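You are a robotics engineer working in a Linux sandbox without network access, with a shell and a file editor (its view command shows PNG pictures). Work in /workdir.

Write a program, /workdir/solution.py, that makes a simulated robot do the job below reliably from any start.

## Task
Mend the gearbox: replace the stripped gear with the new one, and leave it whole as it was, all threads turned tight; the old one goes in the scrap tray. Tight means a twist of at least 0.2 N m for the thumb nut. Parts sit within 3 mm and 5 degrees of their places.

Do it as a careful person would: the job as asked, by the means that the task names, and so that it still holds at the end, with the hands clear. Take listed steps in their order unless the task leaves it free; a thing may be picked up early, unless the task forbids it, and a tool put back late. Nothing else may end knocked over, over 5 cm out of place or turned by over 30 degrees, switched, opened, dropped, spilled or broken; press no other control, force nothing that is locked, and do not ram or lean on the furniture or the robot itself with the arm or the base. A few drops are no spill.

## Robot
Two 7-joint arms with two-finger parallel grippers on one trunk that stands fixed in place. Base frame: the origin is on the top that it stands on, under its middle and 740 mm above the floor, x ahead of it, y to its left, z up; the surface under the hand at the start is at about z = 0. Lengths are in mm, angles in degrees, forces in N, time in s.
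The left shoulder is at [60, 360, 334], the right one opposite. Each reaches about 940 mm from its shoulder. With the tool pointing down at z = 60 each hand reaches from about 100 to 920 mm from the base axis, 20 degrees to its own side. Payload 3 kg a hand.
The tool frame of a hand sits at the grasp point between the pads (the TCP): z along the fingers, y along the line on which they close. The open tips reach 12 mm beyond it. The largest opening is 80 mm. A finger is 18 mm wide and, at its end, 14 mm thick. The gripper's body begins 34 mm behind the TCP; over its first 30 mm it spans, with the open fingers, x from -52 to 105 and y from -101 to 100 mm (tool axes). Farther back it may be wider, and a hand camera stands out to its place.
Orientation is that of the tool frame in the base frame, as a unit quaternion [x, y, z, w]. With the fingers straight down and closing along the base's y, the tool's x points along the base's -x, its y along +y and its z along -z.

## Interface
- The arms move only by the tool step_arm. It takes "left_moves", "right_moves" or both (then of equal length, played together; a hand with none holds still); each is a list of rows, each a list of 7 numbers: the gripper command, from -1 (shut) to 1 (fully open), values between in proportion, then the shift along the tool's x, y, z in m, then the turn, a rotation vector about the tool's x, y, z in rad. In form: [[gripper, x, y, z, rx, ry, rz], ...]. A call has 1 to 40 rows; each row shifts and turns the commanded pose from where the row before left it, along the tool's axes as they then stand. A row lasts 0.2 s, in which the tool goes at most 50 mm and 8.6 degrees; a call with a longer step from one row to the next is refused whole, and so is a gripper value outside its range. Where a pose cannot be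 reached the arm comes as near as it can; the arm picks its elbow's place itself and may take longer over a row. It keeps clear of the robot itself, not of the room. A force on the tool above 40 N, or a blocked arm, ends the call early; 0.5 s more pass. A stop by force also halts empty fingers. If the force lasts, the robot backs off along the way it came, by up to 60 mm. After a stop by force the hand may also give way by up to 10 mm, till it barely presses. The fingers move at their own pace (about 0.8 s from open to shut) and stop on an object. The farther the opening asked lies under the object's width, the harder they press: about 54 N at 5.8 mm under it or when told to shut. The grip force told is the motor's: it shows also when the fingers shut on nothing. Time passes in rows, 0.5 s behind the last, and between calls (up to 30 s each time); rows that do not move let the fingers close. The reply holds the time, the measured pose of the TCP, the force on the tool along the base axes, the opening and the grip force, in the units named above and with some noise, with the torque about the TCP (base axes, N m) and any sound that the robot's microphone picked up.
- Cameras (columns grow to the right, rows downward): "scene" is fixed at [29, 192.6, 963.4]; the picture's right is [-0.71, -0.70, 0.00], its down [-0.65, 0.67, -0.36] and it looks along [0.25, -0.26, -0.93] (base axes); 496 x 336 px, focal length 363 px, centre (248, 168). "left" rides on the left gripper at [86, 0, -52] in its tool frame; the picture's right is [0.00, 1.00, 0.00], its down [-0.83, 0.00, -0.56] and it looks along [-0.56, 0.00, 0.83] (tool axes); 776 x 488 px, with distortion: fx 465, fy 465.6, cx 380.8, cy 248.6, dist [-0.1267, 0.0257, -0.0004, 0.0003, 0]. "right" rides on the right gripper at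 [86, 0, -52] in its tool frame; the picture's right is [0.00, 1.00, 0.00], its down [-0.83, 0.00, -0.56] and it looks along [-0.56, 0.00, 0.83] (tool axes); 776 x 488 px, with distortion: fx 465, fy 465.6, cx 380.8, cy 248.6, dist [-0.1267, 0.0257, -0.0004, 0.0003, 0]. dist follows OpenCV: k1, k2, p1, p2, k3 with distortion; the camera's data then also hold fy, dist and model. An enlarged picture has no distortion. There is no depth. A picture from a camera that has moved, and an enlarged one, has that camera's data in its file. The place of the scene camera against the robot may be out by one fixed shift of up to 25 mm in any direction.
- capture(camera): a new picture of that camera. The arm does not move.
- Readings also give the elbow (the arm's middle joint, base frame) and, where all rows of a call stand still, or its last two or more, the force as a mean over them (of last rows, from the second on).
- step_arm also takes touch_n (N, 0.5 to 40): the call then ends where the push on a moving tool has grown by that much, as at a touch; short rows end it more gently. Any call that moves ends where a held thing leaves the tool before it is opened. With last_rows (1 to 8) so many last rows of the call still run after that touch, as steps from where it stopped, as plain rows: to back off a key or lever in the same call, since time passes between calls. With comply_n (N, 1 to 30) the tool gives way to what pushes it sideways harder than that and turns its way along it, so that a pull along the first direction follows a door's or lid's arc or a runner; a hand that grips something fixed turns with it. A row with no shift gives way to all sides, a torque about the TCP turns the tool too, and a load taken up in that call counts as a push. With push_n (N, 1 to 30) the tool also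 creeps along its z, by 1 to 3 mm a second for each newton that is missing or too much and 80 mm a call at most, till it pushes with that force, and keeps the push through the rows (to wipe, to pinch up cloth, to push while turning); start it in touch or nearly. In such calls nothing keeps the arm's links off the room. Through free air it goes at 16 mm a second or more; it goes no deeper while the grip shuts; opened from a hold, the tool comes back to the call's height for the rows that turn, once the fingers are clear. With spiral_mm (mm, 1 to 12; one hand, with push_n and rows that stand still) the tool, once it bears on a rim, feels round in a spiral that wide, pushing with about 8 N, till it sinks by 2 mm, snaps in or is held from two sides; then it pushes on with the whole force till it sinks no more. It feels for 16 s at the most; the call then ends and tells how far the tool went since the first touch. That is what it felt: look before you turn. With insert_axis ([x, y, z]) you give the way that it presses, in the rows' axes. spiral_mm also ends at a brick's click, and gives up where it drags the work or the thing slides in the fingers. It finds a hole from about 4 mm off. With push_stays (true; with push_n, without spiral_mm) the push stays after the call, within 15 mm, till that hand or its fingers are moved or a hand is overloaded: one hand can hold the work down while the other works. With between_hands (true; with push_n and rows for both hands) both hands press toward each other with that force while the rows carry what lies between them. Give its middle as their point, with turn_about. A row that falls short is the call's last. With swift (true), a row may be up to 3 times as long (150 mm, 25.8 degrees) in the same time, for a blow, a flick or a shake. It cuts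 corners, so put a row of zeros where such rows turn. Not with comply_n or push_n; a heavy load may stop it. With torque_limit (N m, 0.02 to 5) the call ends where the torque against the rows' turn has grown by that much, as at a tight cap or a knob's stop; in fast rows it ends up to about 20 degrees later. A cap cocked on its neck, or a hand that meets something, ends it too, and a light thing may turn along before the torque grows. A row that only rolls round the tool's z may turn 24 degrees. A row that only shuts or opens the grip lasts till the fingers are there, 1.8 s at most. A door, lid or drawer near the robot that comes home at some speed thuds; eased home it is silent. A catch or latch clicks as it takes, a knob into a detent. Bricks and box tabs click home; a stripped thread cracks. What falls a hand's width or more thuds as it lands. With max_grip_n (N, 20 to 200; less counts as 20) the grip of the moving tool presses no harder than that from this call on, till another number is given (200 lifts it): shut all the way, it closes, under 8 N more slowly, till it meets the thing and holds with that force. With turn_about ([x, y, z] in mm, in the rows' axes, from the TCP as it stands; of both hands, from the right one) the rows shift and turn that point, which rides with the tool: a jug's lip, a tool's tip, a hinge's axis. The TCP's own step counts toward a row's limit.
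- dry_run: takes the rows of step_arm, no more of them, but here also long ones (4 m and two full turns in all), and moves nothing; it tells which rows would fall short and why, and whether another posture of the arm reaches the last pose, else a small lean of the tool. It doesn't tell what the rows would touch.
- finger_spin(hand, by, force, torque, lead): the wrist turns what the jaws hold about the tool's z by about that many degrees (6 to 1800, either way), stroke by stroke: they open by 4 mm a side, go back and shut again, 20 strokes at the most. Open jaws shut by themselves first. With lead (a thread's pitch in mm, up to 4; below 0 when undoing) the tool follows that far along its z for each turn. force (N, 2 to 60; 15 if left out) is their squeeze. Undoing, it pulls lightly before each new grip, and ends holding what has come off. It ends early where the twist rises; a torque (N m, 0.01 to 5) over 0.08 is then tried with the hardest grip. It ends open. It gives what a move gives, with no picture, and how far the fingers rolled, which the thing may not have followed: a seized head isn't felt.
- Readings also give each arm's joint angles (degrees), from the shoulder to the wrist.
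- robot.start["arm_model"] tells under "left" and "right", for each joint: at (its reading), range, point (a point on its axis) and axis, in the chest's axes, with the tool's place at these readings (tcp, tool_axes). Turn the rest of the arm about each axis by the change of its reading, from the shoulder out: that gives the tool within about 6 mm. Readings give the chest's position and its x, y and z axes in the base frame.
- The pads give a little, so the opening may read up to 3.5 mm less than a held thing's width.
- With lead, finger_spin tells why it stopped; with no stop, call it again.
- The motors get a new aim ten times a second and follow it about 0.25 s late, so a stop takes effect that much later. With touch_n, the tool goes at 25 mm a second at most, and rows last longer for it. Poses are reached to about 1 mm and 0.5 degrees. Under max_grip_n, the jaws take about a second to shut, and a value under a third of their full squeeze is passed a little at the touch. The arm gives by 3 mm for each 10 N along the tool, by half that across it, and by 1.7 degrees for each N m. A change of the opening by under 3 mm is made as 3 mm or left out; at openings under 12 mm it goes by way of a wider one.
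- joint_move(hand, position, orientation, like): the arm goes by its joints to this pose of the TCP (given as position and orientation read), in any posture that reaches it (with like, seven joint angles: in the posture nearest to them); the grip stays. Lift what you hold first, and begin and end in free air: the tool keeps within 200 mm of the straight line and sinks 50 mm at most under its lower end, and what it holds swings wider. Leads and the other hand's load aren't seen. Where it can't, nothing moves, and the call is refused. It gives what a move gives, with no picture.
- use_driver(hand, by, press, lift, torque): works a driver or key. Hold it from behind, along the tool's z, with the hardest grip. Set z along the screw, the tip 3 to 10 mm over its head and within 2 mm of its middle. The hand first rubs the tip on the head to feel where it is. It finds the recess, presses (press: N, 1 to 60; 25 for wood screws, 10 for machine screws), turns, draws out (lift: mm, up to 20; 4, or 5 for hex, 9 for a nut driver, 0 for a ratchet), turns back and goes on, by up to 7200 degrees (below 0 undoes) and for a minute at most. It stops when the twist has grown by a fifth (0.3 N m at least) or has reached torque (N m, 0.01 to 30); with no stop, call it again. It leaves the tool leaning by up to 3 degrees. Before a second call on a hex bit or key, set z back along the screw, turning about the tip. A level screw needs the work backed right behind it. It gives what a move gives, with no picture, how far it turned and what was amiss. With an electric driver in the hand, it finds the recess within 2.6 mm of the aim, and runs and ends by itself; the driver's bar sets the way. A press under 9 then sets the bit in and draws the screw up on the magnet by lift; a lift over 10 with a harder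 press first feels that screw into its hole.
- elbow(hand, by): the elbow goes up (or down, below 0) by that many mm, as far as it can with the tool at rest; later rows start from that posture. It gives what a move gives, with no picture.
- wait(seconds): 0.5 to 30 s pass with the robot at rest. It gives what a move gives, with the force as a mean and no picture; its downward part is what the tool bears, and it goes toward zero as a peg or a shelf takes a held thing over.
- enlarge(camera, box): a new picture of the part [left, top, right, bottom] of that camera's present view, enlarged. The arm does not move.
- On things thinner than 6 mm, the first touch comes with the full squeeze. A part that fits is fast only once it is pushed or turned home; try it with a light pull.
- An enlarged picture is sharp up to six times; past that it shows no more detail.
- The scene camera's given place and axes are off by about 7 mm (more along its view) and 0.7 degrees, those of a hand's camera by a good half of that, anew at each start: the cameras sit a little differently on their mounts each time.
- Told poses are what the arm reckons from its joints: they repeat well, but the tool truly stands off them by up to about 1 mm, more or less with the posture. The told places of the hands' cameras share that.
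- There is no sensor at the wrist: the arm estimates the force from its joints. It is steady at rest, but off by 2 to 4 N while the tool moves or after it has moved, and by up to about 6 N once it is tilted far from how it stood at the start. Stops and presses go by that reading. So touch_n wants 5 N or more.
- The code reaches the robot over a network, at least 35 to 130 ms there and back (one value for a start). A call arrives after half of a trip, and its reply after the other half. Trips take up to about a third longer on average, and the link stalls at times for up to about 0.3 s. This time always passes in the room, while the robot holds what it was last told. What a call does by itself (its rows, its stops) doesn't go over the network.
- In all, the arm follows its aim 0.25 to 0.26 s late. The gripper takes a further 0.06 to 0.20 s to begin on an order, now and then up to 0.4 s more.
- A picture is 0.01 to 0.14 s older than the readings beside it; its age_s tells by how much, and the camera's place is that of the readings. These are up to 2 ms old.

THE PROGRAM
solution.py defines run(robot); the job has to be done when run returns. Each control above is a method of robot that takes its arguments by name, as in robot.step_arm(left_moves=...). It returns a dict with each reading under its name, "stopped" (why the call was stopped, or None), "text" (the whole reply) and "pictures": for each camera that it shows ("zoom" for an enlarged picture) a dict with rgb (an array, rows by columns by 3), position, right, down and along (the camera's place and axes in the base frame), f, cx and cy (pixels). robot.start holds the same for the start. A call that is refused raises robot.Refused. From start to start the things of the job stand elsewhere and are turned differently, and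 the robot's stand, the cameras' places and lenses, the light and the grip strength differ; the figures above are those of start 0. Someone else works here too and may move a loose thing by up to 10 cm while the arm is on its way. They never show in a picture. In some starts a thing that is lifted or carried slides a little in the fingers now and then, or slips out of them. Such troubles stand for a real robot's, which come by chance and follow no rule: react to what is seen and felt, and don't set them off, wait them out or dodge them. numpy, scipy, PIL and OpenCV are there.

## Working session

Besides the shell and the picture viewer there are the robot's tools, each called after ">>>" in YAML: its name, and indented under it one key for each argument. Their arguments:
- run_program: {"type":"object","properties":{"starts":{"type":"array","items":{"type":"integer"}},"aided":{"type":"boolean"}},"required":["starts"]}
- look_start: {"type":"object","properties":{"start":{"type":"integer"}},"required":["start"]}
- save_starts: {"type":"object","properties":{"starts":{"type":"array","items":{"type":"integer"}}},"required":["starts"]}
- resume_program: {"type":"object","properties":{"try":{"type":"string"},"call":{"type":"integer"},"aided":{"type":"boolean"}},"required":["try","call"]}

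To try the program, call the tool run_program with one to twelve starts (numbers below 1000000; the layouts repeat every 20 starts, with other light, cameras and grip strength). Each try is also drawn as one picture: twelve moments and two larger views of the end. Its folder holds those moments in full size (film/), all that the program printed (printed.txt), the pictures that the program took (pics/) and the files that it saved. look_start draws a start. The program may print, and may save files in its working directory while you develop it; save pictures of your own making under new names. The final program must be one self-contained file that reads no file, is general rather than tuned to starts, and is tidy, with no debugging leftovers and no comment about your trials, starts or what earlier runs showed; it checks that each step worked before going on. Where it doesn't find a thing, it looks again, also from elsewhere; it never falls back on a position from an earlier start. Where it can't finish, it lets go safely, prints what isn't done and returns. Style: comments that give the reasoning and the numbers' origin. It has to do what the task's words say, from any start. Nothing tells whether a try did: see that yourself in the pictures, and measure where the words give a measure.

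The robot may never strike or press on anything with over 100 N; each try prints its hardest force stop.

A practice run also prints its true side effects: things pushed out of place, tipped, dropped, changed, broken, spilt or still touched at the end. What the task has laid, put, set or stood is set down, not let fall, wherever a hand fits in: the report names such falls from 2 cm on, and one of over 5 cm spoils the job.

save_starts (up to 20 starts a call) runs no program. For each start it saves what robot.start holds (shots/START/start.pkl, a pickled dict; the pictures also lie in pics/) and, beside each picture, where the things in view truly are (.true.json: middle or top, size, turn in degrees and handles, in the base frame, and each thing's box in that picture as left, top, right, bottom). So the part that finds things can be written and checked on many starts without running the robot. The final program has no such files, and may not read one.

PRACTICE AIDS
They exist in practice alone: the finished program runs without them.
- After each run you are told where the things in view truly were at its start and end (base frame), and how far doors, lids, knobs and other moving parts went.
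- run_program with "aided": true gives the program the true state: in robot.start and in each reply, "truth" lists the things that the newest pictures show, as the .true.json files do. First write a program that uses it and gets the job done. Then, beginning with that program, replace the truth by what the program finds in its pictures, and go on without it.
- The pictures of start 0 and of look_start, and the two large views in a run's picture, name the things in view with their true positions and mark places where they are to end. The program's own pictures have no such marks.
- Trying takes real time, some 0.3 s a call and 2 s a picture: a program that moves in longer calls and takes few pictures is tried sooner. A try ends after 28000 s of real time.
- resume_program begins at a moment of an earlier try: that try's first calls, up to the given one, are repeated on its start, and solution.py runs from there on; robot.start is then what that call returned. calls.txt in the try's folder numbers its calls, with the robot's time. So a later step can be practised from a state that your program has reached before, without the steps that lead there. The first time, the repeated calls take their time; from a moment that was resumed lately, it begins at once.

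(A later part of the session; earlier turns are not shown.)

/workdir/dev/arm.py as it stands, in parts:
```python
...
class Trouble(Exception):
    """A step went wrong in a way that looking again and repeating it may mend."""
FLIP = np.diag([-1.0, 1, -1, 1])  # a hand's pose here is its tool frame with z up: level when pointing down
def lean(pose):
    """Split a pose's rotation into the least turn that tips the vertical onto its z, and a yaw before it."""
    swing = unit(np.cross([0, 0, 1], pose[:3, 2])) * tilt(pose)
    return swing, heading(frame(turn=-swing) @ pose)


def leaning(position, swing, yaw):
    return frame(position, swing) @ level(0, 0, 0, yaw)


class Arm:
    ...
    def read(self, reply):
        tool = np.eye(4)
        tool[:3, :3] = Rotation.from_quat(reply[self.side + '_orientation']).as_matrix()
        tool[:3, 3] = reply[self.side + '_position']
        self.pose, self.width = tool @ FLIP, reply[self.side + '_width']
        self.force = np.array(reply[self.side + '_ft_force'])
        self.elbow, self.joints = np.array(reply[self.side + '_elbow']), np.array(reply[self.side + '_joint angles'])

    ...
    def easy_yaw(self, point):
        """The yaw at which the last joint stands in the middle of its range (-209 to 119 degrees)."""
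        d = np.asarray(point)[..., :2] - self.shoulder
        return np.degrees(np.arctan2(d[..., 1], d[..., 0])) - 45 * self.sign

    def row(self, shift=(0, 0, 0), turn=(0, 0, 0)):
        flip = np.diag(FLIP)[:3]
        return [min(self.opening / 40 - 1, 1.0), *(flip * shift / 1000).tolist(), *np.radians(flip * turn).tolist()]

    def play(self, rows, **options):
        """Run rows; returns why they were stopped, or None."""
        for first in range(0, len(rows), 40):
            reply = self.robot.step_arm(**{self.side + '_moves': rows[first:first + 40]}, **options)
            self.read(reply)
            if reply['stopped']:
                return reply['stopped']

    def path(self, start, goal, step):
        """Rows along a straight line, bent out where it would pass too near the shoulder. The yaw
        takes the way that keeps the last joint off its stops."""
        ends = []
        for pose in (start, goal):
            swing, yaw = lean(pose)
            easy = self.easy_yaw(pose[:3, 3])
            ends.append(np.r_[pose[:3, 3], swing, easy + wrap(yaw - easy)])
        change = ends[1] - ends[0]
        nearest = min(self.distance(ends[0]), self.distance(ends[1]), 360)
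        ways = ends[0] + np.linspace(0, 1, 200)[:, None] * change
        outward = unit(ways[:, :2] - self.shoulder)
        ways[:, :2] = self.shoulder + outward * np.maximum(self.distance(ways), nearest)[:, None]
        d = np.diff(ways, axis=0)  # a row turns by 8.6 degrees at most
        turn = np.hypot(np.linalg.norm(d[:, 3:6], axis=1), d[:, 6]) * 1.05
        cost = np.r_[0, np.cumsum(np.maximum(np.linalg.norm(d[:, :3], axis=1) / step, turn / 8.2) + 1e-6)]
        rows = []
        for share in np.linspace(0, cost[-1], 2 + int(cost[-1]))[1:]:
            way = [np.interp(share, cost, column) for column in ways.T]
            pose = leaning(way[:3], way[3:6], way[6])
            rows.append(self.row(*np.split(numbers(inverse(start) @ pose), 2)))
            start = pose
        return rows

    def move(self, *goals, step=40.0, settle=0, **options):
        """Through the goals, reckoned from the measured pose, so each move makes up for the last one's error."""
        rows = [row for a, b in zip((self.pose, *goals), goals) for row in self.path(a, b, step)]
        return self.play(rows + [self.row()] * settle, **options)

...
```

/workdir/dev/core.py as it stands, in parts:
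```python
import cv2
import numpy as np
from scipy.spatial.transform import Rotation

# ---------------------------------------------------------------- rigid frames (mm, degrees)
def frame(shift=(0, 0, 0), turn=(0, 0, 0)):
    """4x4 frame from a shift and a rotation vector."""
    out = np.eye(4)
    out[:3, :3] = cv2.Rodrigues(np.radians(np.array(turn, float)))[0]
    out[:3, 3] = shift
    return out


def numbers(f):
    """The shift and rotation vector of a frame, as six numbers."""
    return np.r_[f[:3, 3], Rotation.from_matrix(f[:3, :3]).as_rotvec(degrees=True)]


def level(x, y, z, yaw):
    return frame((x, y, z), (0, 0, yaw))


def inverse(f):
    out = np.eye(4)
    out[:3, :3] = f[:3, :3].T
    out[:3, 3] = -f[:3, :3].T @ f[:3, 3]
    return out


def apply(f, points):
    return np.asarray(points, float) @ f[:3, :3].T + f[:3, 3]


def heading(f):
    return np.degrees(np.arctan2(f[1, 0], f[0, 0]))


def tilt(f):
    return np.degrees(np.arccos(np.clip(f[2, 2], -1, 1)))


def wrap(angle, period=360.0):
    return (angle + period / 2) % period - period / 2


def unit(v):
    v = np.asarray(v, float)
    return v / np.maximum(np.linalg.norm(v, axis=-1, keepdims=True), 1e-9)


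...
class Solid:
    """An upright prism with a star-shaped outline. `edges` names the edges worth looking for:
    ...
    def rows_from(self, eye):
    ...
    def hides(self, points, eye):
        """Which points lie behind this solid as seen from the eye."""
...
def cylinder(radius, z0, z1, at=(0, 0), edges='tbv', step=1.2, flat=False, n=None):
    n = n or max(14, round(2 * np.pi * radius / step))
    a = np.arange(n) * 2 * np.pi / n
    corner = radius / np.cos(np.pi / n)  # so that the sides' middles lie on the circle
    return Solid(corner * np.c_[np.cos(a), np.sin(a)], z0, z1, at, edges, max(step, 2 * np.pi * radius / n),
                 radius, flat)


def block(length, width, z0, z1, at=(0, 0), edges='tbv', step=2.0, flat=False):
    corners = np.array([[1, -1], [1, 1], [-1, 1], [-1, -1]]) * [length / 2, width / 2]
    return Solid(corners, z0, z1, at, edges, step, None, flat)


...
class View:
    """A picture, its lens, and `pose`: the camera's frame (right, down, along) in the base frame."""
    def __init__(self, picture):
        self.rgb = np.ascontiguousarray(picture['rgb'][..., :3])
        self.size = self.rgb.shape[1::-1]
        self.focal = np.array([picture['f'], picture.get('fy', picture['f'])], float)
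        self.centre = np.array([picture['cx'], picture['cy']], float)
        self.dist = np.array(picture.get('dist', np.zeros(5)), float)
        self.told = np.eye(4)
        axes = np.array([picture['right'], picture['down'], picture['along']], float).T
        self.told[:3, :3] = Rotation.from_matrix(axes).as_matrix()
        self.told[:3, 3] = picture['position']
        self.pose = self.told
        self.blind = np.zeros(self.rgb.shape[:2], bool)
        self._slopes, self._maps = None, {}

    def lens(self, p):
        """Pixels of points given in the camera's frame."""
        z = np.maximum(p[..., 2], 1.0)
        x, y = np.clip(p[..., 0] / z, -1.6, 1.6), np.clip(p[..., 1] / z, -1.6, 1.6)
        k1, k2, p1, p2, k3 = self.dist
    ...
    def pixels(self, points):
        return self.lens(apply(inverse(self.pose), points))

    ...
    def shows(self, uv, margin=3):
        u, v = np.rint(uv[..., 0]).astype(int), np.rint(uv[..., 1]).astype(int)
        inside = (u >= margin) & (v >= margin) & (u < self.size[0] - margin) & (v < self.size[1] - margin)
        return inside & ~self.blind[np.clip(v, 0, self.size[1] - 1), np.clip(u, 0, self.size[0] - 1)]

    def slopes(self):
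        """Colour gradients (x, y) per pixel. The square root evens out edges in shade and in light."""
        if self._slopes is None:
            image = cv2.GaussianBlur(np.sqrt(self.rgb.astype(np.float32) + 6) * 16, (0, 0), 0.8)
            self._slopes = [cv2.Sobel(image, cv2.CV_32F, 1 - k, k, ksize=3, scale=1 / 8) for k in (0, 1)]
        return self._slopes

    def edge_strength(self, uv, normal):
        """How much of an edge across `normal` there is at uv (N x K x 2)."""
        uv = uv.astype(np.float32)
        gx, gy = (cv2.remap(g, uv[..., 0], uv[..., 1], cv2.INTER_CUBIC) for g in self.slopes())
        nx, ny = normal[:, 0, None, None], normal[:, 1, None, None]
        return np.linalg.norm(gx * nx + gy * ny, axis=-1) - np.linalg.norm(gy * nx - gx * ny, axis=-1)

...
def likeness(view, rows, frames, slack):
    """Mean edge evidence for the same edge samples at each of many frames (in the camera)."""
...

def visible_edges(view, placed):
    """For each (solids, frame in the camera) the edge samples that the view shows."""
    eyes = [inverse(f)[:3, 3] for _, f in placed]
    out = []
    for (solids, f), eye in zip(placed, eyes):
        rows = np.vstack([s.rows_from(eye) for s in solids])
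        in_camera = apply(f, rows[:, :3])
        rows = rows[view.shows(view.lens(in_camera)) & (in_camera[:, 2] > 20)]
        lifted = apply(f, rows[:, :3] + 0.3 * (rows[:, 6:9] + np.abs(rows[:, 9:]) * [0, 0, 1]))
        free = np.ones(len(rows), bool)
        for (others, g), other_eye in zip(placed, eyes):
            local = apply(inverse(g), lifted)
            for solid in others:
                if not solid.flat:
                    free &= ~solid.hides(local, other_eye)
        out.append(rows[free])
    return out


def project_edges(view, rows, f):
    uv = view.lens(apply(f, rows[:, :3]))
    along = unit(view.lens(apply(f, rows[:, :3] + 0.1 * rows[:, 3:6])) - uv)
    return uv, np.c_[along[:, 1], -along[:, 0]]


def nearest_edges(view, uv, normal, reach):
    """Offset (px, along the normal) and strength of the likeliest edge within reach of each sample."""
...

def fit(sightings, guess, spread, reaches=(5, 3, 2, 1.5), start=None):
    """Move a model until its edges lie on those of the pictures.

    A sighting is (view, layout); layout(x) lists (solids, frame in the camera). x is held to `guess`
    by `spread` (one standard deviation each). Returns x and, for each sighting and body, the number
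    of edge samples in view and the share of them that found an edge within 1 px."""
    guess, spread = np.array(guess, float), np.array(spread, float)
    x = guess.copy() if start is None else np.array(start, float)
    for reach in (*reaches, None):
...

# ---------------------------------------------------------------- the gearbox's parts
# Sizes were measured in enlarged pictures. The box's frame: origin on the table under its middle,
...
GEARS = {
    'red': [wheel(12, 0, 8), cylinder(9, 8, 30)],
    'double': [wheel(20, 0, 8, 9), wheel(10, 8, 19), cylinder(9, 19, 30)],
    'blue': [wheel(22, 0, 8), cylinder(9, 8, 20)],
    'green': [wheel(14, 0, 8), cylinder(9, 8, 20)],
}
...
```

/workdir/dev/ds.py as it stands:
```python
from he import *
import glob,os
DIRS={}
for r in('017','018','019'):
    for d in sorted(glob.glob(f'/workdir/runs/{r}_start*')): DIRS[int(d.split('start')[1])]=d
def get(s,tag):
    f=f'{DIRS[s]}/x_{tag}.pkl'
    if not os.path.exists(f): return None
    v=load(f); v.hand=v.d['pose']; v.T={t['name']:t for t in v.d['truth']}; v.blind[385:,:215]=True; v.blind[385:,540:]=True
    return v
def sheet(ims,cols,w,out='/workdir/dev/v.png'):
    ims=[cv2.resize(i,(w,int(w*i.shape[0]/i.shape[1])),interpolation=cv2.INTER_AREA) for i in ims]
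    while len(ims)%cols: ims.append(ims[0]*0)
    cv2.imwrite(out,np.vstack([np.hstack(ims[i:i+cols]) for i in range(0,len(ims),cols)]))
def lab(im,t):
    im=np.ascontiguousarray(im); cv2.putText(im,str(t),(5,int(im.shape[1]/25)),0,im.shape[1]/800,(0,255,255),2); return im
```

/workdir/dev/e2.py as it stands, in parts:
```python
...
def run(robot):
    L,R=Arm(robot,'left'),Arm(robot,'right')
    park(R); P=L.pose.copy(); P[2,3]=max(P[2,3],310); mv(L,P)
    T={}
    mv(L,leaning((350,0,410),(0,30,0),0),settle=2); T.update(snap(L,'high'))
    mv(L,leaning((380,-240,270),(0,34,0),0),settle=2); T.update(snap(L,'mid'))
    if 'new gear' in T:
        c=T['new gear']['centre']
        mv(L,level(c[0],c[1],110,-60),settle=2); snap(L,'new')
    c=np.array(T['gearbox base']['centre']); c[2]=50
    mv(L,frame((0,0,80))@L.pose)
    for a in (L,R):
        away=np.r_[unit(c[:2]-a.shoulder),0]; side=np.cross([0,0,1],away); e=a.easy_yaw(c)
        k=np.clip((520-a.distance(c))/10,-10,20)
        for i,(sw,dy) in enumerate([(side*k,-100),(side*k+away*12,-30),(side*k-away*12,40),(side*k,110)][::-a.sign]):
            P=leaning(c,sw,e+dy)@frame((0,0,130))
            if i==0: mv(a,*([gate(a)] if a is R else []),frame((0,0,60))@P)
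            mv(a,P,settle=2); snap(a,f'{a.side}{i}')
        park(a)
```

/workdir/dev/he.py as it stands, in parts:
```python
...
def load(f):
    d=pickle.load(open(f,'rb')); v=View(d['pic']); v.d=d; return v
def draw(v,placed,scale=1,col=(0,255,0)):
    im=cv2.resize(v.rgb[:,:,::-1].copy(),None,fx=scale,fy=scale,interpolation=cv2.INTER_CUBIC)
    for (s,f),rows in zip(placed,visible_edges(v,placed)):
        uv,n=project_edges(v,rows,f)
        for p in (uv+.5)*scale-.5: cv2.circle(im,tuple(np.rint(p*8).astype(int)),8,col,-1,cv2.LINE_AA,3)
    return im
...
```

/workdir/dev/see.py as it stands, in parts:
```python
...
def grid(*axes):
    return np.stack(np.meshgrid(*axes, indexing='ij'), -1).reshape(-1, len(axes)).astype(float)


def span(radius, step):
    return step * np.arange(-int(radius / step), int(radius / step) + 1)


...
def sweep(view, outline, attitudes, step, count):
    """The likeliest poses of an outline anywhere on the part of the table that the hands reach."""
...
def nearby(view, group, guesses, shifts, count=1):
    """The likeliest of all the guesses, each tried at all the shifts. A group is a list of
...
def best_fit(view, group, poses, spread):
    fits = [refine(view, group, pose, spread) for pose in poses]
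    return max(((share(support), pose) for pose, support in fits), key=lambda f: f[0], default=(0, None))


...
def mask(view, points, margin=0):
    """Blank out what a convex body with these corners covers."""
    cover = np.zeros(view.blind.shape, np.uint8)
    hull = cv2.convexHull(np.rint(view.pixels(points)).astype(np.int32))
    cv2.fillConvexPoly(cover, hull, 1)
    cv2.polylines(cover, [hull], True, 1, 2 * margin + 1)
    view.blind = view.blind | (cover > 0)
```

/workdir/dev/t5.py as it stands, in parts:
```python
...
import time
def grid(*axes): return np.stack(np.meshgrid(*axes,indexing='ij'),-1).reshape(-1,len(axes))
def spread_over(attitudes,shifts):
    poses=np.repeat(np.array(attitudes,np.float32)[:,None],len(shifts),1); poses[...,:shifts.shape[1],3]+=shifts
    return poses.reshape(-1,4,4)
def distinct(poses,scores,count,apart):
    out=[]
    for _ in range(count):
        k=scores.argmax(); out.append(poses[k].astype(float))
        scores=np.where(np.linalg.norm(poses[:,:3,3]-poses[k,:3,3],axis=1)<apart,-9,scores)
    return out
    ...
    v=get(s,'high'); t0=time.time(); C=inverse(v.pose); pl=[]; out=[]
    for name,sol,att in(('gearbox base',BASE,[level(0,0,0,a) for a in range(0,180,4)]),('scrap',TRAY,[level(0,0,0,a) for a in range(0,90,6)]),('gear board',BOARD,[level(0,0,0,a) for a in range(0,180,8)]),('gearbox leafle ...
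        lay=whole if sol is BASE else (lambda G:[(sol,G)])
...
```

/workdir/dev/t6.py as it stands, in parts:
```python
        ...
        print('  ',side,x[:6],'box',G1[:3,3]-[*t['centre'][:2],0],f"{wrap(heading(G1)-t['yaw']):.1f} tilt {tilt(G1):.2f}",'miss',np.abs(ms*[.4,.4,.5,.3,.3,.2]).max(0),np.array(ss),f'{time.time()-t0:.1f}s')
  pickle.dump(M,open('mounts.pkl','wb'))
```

```bash
cd /workdir/dev && cat > t7.py <<'E'
from ds import *
import time,sys
exec(open('arm.py').read()); exec(open('see.py').read())
M=pickle.load(open('mounts.pkl','rb'))
def corners(l,w,z0,z1): return grid((-l/2,l/2),(-w/2,w/2),(z0,z1))
N=[(GEARS['double'],np.eye(4))]
def attitudes(tilts,phases):
    return [frame((0,0,8),t)@level(0,0,-8,p) for t in tilts for p in phases]
TILTS=[(0,0,0)]+[(16*np.cos(a),16*np.sin(a),0) for a in np.arange(8)*np.pi/4]
ims=[]
for s in range(20):
    v=get(s,'high'); v.pose=v.hand@M[s,'left']; t0=time.time(); t=v.T['new gear']
    mask(v,apply(M[s,'left','box'],corners(236,90,0,60)),3)
    L=v.T['gearbox leaflet']; mask(v,apply(level(*L['centre'][:2],0,L['yaw']),[(a,b,z) for a in(-210,210) for b,z in((-96,0),(40,265))]),3)
    c=sweep(v,GEARS['double'][0],[level(0,0,9,0)],3,3); R=[]
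    for P in c:
        ps=nearby(v,N,[frame(P[:3,3])@a for a in attitudes(TILTS,np.arange(0,36,6))],grid(span(9,1.5),span(9,1.5)),3)
        R.append(best_fit(v,N,ps,[5,5,3,8,8,8]))
    sh,P=max(R,key=lambda r:r[0]); cen=apply(P,(0,0,15))
    o=f"{s} {np.array([r[0] for r in R])} e {cen-t['centre']} tilt {tilt(P):.0f}/{t['tilt']} {time.time()-t0:.1f}s"
    v=get(s,'new'); v.pose=v.hand@M[s,'left']; t0=time.time()
    c0=apply(P,(0,0,8)); c0[2]=9
    ps=nearby(v,N,[frame(c0)@a for a in attitudes(TILTS,np.arange(0,36,4.5))],grid(span(9,1.5),span(9,1.5)),4)
    R=[best_fit(v,N,[p],[5,5,5,8,8,8]) for p in ps]; sh,P=max(R,key=lambda r:r[0]); sh,P=best_fit(v,N,[P],[5,5,5,8,8,8]); cen=apply(P,(0,0,15))
    print(o,f"| {np.array([r[0] for r in R])} {sh:.2f} e {cen-t['centre']} tilt {tilt(P):.1f}/{t['tilt']} yaw {wrap(heading(P)-t['yaw'],36):.1f} {time.time()-t0:.1f}s")
    im=draw(v,[(N[0][0],inverse(v.pose)@P)],2); u=(v.pixels(cen)*2).astype(int); ims.append(lab(im[max(0,u[1]-190):u[1]+190,u[0]-190:u[0]+190],s))
sheet([cv2.resize(i,(380,380)) for i in ims],5,380)
E
python t7.py
```

```text
0 [0.79 0.32 0.3 ] e [0.94 0.15 0.14] tilt 0/0 1.0s | [0.85 0.76 0.85 0.75] 0.85 e [0.11 0.74 0.63] tilt 0.0/0 yaw 0.2 0.4s
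1 [0.72 0.29 0.31] e [-1.26 -0.8  -0.43] tilt 1/0 1.0s | [0.83 0.74 0.83 0.83] 0.83 e [-0.01  1.23  1.21] tilt 0.1/0 yaw -1.0 0.4s
2 [0.81 0.24 0.32] e [ 1.35 -0.75 -0.51] tilt 18/18 1.0s | [0.83 0.82 0.37 0.83] 0.82 e [ 0.04 -0.14  0.78] tilt 18.4/18 yaw -0.9 0.4s
3 [0.78 0.31 0.23] e [ 0.08  0.4  -0.23] tilt 0/0 1.0s | [0.81 0.72 0.81 0.72] 0.81 e [ 0.14  0.14 -0.23] tilt 0.1/0 yaw 0.3 0.4s
4 [0.76 0.36 0.32] e [ 0.16  0.15 -0.34] tilt 16/16 1.0s | [0.81 0.72 0.81 0.81] 0.81 e [ 0.19  0.48 -0.28] tilt 15.8/16 yaw -1.0 0.4s
5 [0.78 0.3  0.28] e [ 1.08  0.03 -0.22] tilt 0/0 0.9s | [0.82 0.75 0.82 0.75] 0.82 e [-0.15  0.18  0.11] tilt 0.2/0 yaw 0.0 0.4s
6 [0.76 0.29 0.28] e [-1.25  0.08  0.4 ] tilt 1/0 0.9s | [0.8  0.75 0.79 0.75] 0.80 e [0.39 0.88 0.61] tilt 0.1/0 yaw -0.1 0.4s
7 [0.77 0.33 0.4 ] e [-0.52  0.83  3.22] tilt 14/15 0.9s | [0.85 0.85 0.85 0.75] 0.85 e [ 0.09 -0.25  1.7 ] tilt 14.9/15 yaw -1.6 0.4s
8 [0.84 0.36 0.33] e [-0.89 -2.5  -0.01] tilt 1/0 1.0s | [0.84 0.84 0.74 0.73] 0.84 e [0.45 0.15 0.72] tilt 0.1/0 yaw -0.4 0.4s
9 [0.76 0.31 0.28] e [0.33 0.38 0.89] tilt 18/18 1.0s | [0.86 0.86 0.86 0.86] 0.86 e [0.02 0.16 0.62] tilt 17.7/18 yaw 0.5 0.5s
10 [0.73 0.24 0.3 ] e [-0.37 -0.56 -0.44] tilt 0/0 0.9s | [0.83 0.83 0.76 0.76] 0.83 e [-0.5  -0.09  1.08] tilt 0.3/0 yaw 0.4 0.4s
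11 [0.78 0.38 0.21] e [ 0.31 -1.23 -0.33] tilt 16/15 0.9s | [0.84 0.84 0.78 0.78] 0.84 e [ 1.43  0.13 -0.34] tilt 15.0/15 yaw -2.4 0.4s
12 [0.72 0.33 0.31] e [-1.02  1.4   2.38] tilt 16/16 1.0s | [0.84 0.73 0.84 0.73] 0.84 e [-0.63  0.41  0.87] tilt 15.8/16 yaw -0.2 0.4s
13 [0.78 0.31 0.24] e [-0.62 -1.83  0.9 ] tilt 1/0 1.0s | [0.81 0.73 0.81 0.73] 0.81 e [0.67 0.14 1.32] tilt 0.2/0 yaw -0.1 0.4s
14 [0.74 0.26 0.27] e [ 1.99 -1.12  0.38] tilt 1/0 1.0s | [0.78 0.7  0.71 0.77] 0.77 e [ 0.18 -0.86  0.37] tilt 0.3/0 yaw -0.3 0.4s
15 [0.73 0.3  0.27] e [ 0.98 -0.19  0.34] tilt 0/0 0.9s | [0.85 0.85 0.76 0.76] 0.85 e [0.37 0.54 0.95] tilt 0.0/0 yaw 0.5 0.4s
16 [0.78 0.32 0.19] e [0.09 0.45 1.89] tilt 17/17 1.0s | [0.86 0.76 0.85 0.86] 0.86 e [-0.61 -0.92  0.9 ] tilt 17.4/17 yaw 0.9 0.4s
17 [0.75 0.38 0.32] e [-0.9   0.33  2.49] tilt 14/15 0.9s | [0.84 0.83 0.75 0.75] 0.83 e [-0.31  0.61  0.47] tilt 15.0/15 yaw 0.1 0.4s
18 [0.77 0.35 0.39] e [ 0.16 -0.45  0.62] tilt 0/0 1.0s | [0.84 0.75 0.84 0.75] 0.84 e [0.64 0.67 0.32] tilt 0.1/0 yaw -0.6 0.5s
19 [0.79 0.3  0.25] e [ 0.12  0.7  -0.14] tilt 1/0 1.0s | [0.82 0.74 0.82 0.38] 0.82 e [-0.5   0.66  0.24] tilt 0.1/0 yaw 0.4 0.4s
```

View /workdir/dev/v.png

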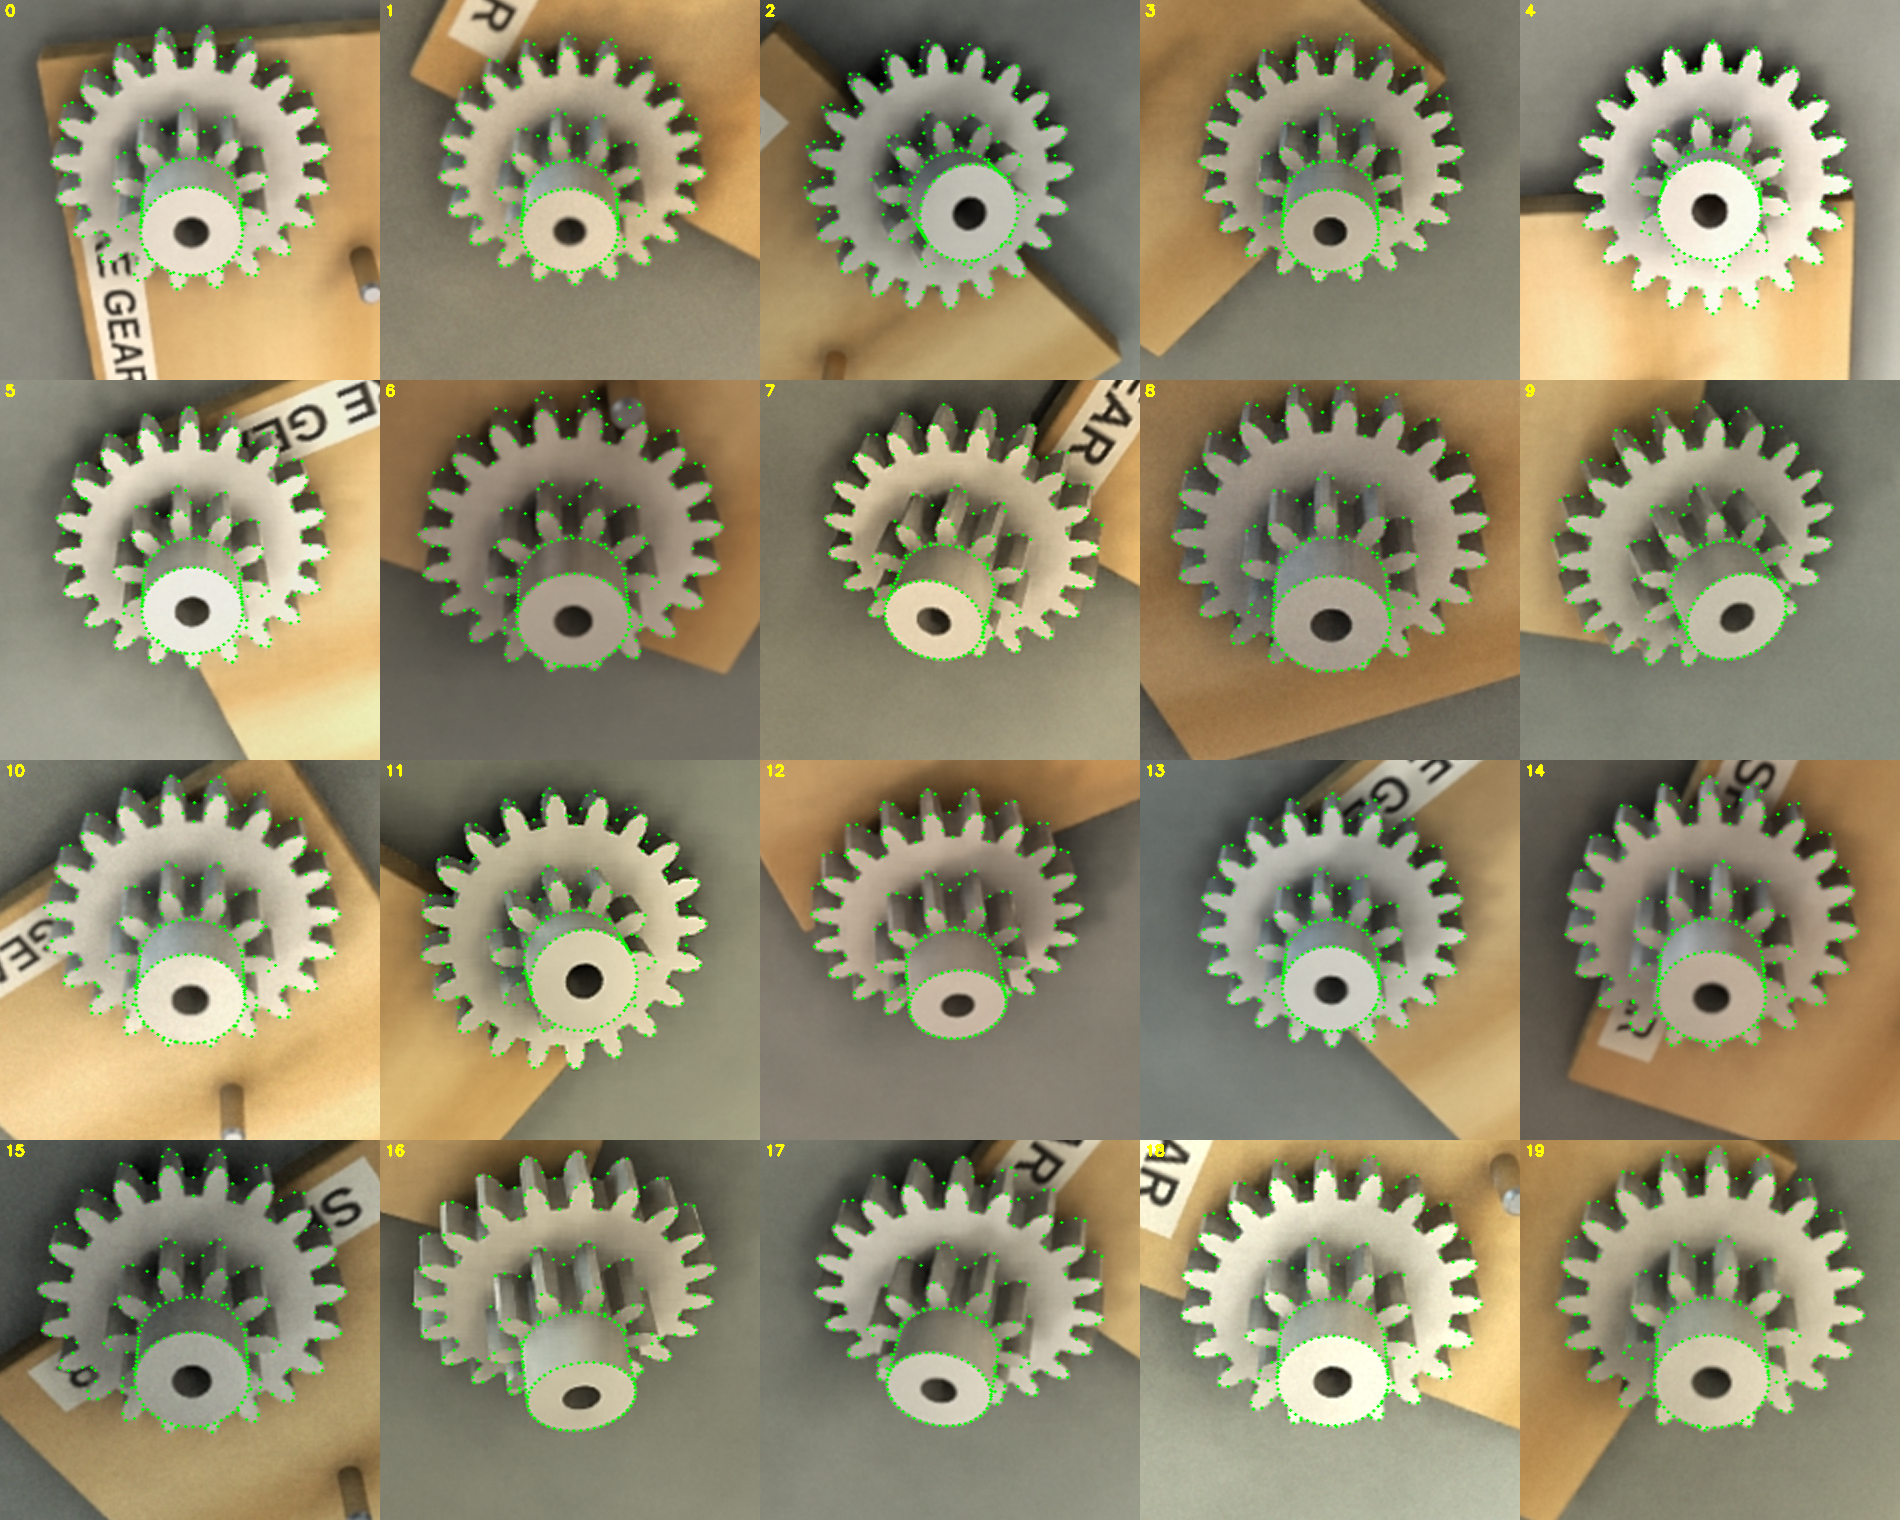

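```bash
cd /workdir/dev && mkdir -p old && cp core.py arm.py see.py old/ && python - <<'E'
import re
c=open('core.py').read()
c=c.replace('''import cv2
import numpy as np
from scipy.spatial.transform import Rotation
''','''import copy

import cv2
import numpy as np
from scipy.optimize import least_squares
from scipy.spatial.transform import Rotation
''')
c=c.replace('''        self.blind = np.zeros(self.rgb.shape[:2], bool)
        self._slopes, self._maps = None, {}
''','''        self.blind = np.zeros(self.rgb.shape[:2], bool)
        self.screens = []  # (solids, frame in the camera) of what stands in the way
        self._maps = {}
        # Colour gradients (x, y) per pixel. The square root evens out edges in shade and in light.
        image = cv2.GaussianBlur(np.sqrt(self.rgb.astype(np.float32) + 6) * 16, (0, 0), 0.8)
        self.slopes = [cv2.Sobel(image, cv2.CV_32F, 1 - k, k, ksize=3, scale=1 / 8) for k in (0, 1)]
''')
c=re.sub(r'    def slopes\(self\):.*?return self._slopes\n\n','''    def without(self, bodies, margin=3):
        """This view, blind where these convex bodies (each given by its corners) are."""
        cover = self.blind.astype(np.uint8)
        for corners in bodies:
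            hull = cv2.convexHull(np.rint(self.pixels(corners)).astype(np.int32))
            cv2.fillConvexPoly(cover, hull, 1)
            cv2.polylines(cover, [hull], True, 1, 2 * margin + 1)
        view = copy.copy(self)
        view.blind = cover > 0
        return view

    def behind(self, things):
        """This view, with these things hiding whatever lies behind them."""
        view = copy.copy(self)
        view.screens = [(thing.solids, inverse(self.pose) @ thing.pose) for thing in things]
        return view

    def colour(self, points):
        """The mean shares of red, green and blue at these points."""
        uv = np.clip(np.rint(self.pixels(points)).astype(int), 0, np.array(self.size) - 1)
        rgb = self.rgb[uv[:, 1], uv[:, 0]] + 10.0
        return (rgb / rgb.sum(1, keepdims=True)).mean(0)

''',c,flags=re.S)
c=c.replace('self.slopes()','self.slopes')
c=re.sub(r'    def on_plane\(self.*?\n\n','',c,flags=re.S,count=1)
c=c.replace('''    eyes = [inverse(f)[:3, 3] for _, f in placed]
    out = []
    for (solids, f), eye in zip(placed, eyes):
        rows = np.vstack([s.rows_from(eye) for s in solids])''','''    out = []
    for solids, f in placed:
        rows = np.vstack([s.rows_from(inverse(f)[:3, 3]) for s in solids])''')
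c=c.replace('''        for (others, g), other_eye in zip(placed, eyes):
            local = apply(inverse(g), lifted)
            for solid in others:
                if not solid.flat:
                    free &= ~solid.hides(local, other_eye)''','''        for others, g in placed + view.screens:
            back = inverse(g)
            for solid in others:
                if not solid.flat:
                    free &= ~solid.hides(apply(back, lifted), back[:3, 3])''')
# single-view fit
i=c.index('def fit('); j=c.index('# ---------------------------------------------------------------- the gearbox')
c=c[:i]+'''def refine(view, group, pose, spread, reaches=(6, 4, 3, 2, 1.5)):
    """Move a group (a list of solids, each with its frame) until its edges lie on the picture's.

    `spread` says how far the pose may be off: along the base's axes, then about its own. Returns the
    share of the visible edges that found their match, and the pose."""
    camera, spread, x = inverse(view.pose), np.array(spread, float), np.zeros(6)

    def moved(y):
        return frame(y[:3]) @ pose @ frame(turn=y[3:])

    def matches(reach):
        rows = edges_in_view(view, group, moved(x))
        uv, normal = project_edges(view, rows, camera @ moved(x))
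        return rows[:, :3], uv, normal, *nearest_edges(view, uv, normal, reach)

    for reach in reaches:
        points, uv, normal, offset, strength = matches(reach)
        slope = np.array([((view.lens(apply(camera @ moved(x + 0.01 * e), points)) - uv) * normal).sum(1) / 0.01
                          for e in np.eye(6)]).T
        step = np.zeros(6)
        for _ in range(6):
            weight = (strength / (strength + 4)) ** 2 / (1 + ((slope @ step - offset) / (0.35 * reach)) ** 2)
            step = np.linalg.solve(slope.T @ (slope * weight[:, None]) + np.diag(spread ** -2),
                                   slope.T @ (weight * offset) - x / spread ** 2)
        x = x + step
    close = max(1.0, 0.3 * view.focal[0] / max((camera @ moved(x))[2, 3], 60))  # 1 px or 0.3 mm
    *_, offset, strength = matches(1.5 * close)
    return np.sum((np.abs(offset) < close) & (strength > 1.5)) / (len(offset) + 10), moved(x)


'''+c[j:]
i=c.index('def visible_edges'); j=c.index('def project_edges')
c=c[:i]+'''def edges_in_view(view, group, pose):
    """The edge samples of a group at this pose that the view shows, in the group's frame."""
    placed = [(solids, inverse(view.pose) @ pose @ f) for solids, f in group]
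    rows, lifted = [], []
    for (solids, f), (_, in_camera) in zip(group, placed):
        own = np.vstack([s.rows_from(inverse(in_camera)[:3, 3]) for s in solids])
        points = apply(in_camera, own[:, :3] + 0.3 * (own[:, 6:9] + np.abs(own[:, 9:]) * [0, 0, 1]))
        shown = view.shows(view.lens(points)) & (points[:, 2] > 20)
        rows.append(np.c_[apply(f, own[shown, :3]), own[shown, 3:6] @ f[:3, :3].T])
        lifted.append(points[shown])  # just off the surface, so that a solid does not hide its own edges
    rows, lifted = np.vstack(rows), np.vstack(lifted)
    free = np.ones(len(rows), bool)
    for solids, f in placed + view.screens:
        back = inverse(f)
        points = apply(back, lifted)
        for solid in solids:
            if not solid.flat:
                free &= ~solid.hides(points, back[:3, 3])
    return rows[free]


'''+c[j:]
c=c[:c.index('# ---------------------------------------------------------------- the gearbox')]
c=c.replace('''def unit(v):''','''def grid(*axes):
    return np.stack(np.meshgrid(*axes, indexing='ij'), -1).reshape(-1, len(axes)).astype(float)


def span(radius, step):
    return step * np.arange(-int(radius / step), int(radius / step) + 1)


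def unit(v):''')
c+='''def shifted(pose, shifts):
    poses = np.repeat(pose[None], len(shifts), 0)
    poses[:, :shifts.shape[1], 3] += shifts
    return poses


def thinned(rows, count):
    return rows[np.linspace(0, len(rows) - 1, min(count, len(rows))).astype(int)]


def sweep(view, outline, attitudes, step, count):
    """The likeliest few poses of an outline, anywhere on the part of the table that the hands reach."""
    places = grid(np.arange(70, 640, step), np.arange(-500, 500, step))
    places = places[view.shows(view.pixels(np.c_[places, np.zeros(len(places))]))]
    poses = np.concatenate([shifted(attitude, places) for attitude in attitudes])
    scores = likeness(view, thinned(outline.rows, 32), inverse(view.pose) @ poses, round(step / 1.7))
    found = []
    for _ in range(count):
        found.append(poses[scores.argmax()])
        scores[np.linalg.norm(poses[:, :3, 3] - found[-1][:3, 3], axis=1) < 25] = -1
    return found


def nearby(view, group, guesses, shifts, count=1):
    """The likeliest few of the guesses, each at the best of the shifts."""
    camera, best = inverse(view.pose), []
    slack = int(np.clip(round(1.1 * view.focal[0] / max((camera @ guesses[0])[2, 3], 60)), 1, 4))  # 1.1 mm
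    for guess in guesses:
        rows = edges_in_view(view, group, guess)
        if len(rows) >= 20:
            poses = shifted(guess, shifts)
            scores = likeness(view, thinned(rows, 160), camera @ poses, slack)
            best.append((scores.max(), poses[scores.argmax()]))
    return [pose for _, pose in sorted(best, key=lambda b: -b[0])[:count]]


def best_fit(view, group, poses, spread):
    return max((refine(view, group, pose, spread) for pose in poses), key=lambda f: f[0], default=(0, None))
'''
open('core.py','w').write(c)
E
cat > see.py <<'E'


# ---------------------------------------------------------------- the things of the job
# Sizes were measured in enlarged pictures. The box's frame: origin on the table under its middle,
# x along the row of shafts toward the green gear. A part's frame: origin in the middle of its underside.

MODULE = 2.5
PLATE_TOP, POST_TOP, SHAFT_TOP, STUD_TOP = 27.6, 60.0, 64.0, 77.0
NUT_SEAT, NUT_LOOSE = 65.0, 71.0  # the thread rises 1 mm a turn; a free nut rests on its start
TRAY_FLOOR = 4.0
STUDS = (-102.0, 102.0)
SHAFTS = (-62.5, -22.5, 17.5, 62.5)
SEEN = 0.5  # share of its edges that a thing must show; a wrong match shows about a third


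def wheel(teeth, z0, z1, turn=0.0):
    """A spur wheel, first tooth at `turn`; a flank runs straight from root to pitch circle to tip."""
    r = MODULE * teeth / 2
    flank = np.array([(r - 3.1, 1.7), (r, 1.8), (r + 2.25, 0.7)])
    tooth = np.vstack([flank * [1, -1], flank[::-1]])
    outline = [tooth @ level(0, 0, 0, turn + 360 * k / teeth)[:2, :2].T for k in range(teeth)]
    return Solid(np.vstack(outline), z0, z1, edges='tb', step=2.5)


def bore(radius, z, at=(0, 0)):
    return cylinder(radius, z - 0.1, z, at, 't', flat=True)


class Thing:
    """`solids` is what a camera sees of it, its main outline first; `blocks` (length, width, z0, z1)
    is the room that it takes up. `local` is its frame on its carrier: the box, a hand or none."""

    def __init__(self, name, solids, blocks, local=None):
        self.name, self.solids, self.blocks = name, solids, blocks
        self.carrier, self.local = None, local
        self.group = [(solids, np.eye(4))]

    @property
    def pose(self):
        return self.local if self.carrier is None else self.carrier.pose @ self.local

    def put(self, pose, carrier=None):
        self.carrier, self.local = carrier, pose if carrier is None else inverse(carrier.pose) @ pose

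    def bodies(self):
        return [apply(self.pose, grid((-a / 2, a / 2), (-b / 2, b / 2), (z0, z1))) for a, b, z0, z1 in self.blocks]

    def distance(self, points):
        """How far the nearest of the points (last axis but one) is from it; below 0 inside."""
        local, gaps = apply(inverse(self.pose), points), []
        for a, b, z0, z1 in self.blocks:
            q = np.abs(local - [0, 0, (z0 + z1) / 2]) - [a / 2, b / 2, (z1 - z0) / 2]
            gaps.append(np.linalg.norm(np.maximum(q, 0), axis=-1) + np.minimum(q.max(-1), 0))
        return np.min(gaps, axis=(0, -1))


class Part(Thing):
    """A part of the gearbox. It slides down a pin at `along`, from the pin's `tip` to its `seat`, and
    looks the same after a turn by `pitch`. It is held at `grip`, where it is `width` wide."""

    def __init__(self, name, solids, size, along, seat, tip, pitch, grip, width):
        super().__init__(name, solids, [(size[0], size[1], 0, size[2])])
        self.along, self.seat, self.tip, self.pitch, self.width = along, seat, tip, pitch, width
        self.grip, self.opening = frame(grip), width + 9
        self.footprint = grid(*(np.linspace(-s / 2, s / 2, 2 + int(s / 15)) for s in size[:2]), [0])
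        self.phases = np.arange(0, pitch, 4.0) if 0 < pitch < 360 else [0]


def gear(name, wheels, height, shaft, seat):
    """The fingertips reach 12 mm past the TCP: 3 mm over the hub's top they stay off the teeth."""
    solids = [wheel(*w) for w in wheels] + [cylinder(9, wheels[-1][2], height)]
    size = MODULE * wheels[0][0] + 4.5
    part = Part(name, solids, (size, size, height), SHAFTS[shaft], seat, SHAFT_TOP, 360 / wheels[-1][0],
                (0, 0, height + 3), 18)
    return part


class Bench:
    """Where everything is, and how pictures bring that up to date."""

    def __init__(self):
        base = ([block(235.7, 90, 0, PLATE_TOP, edges='t', step=3)]
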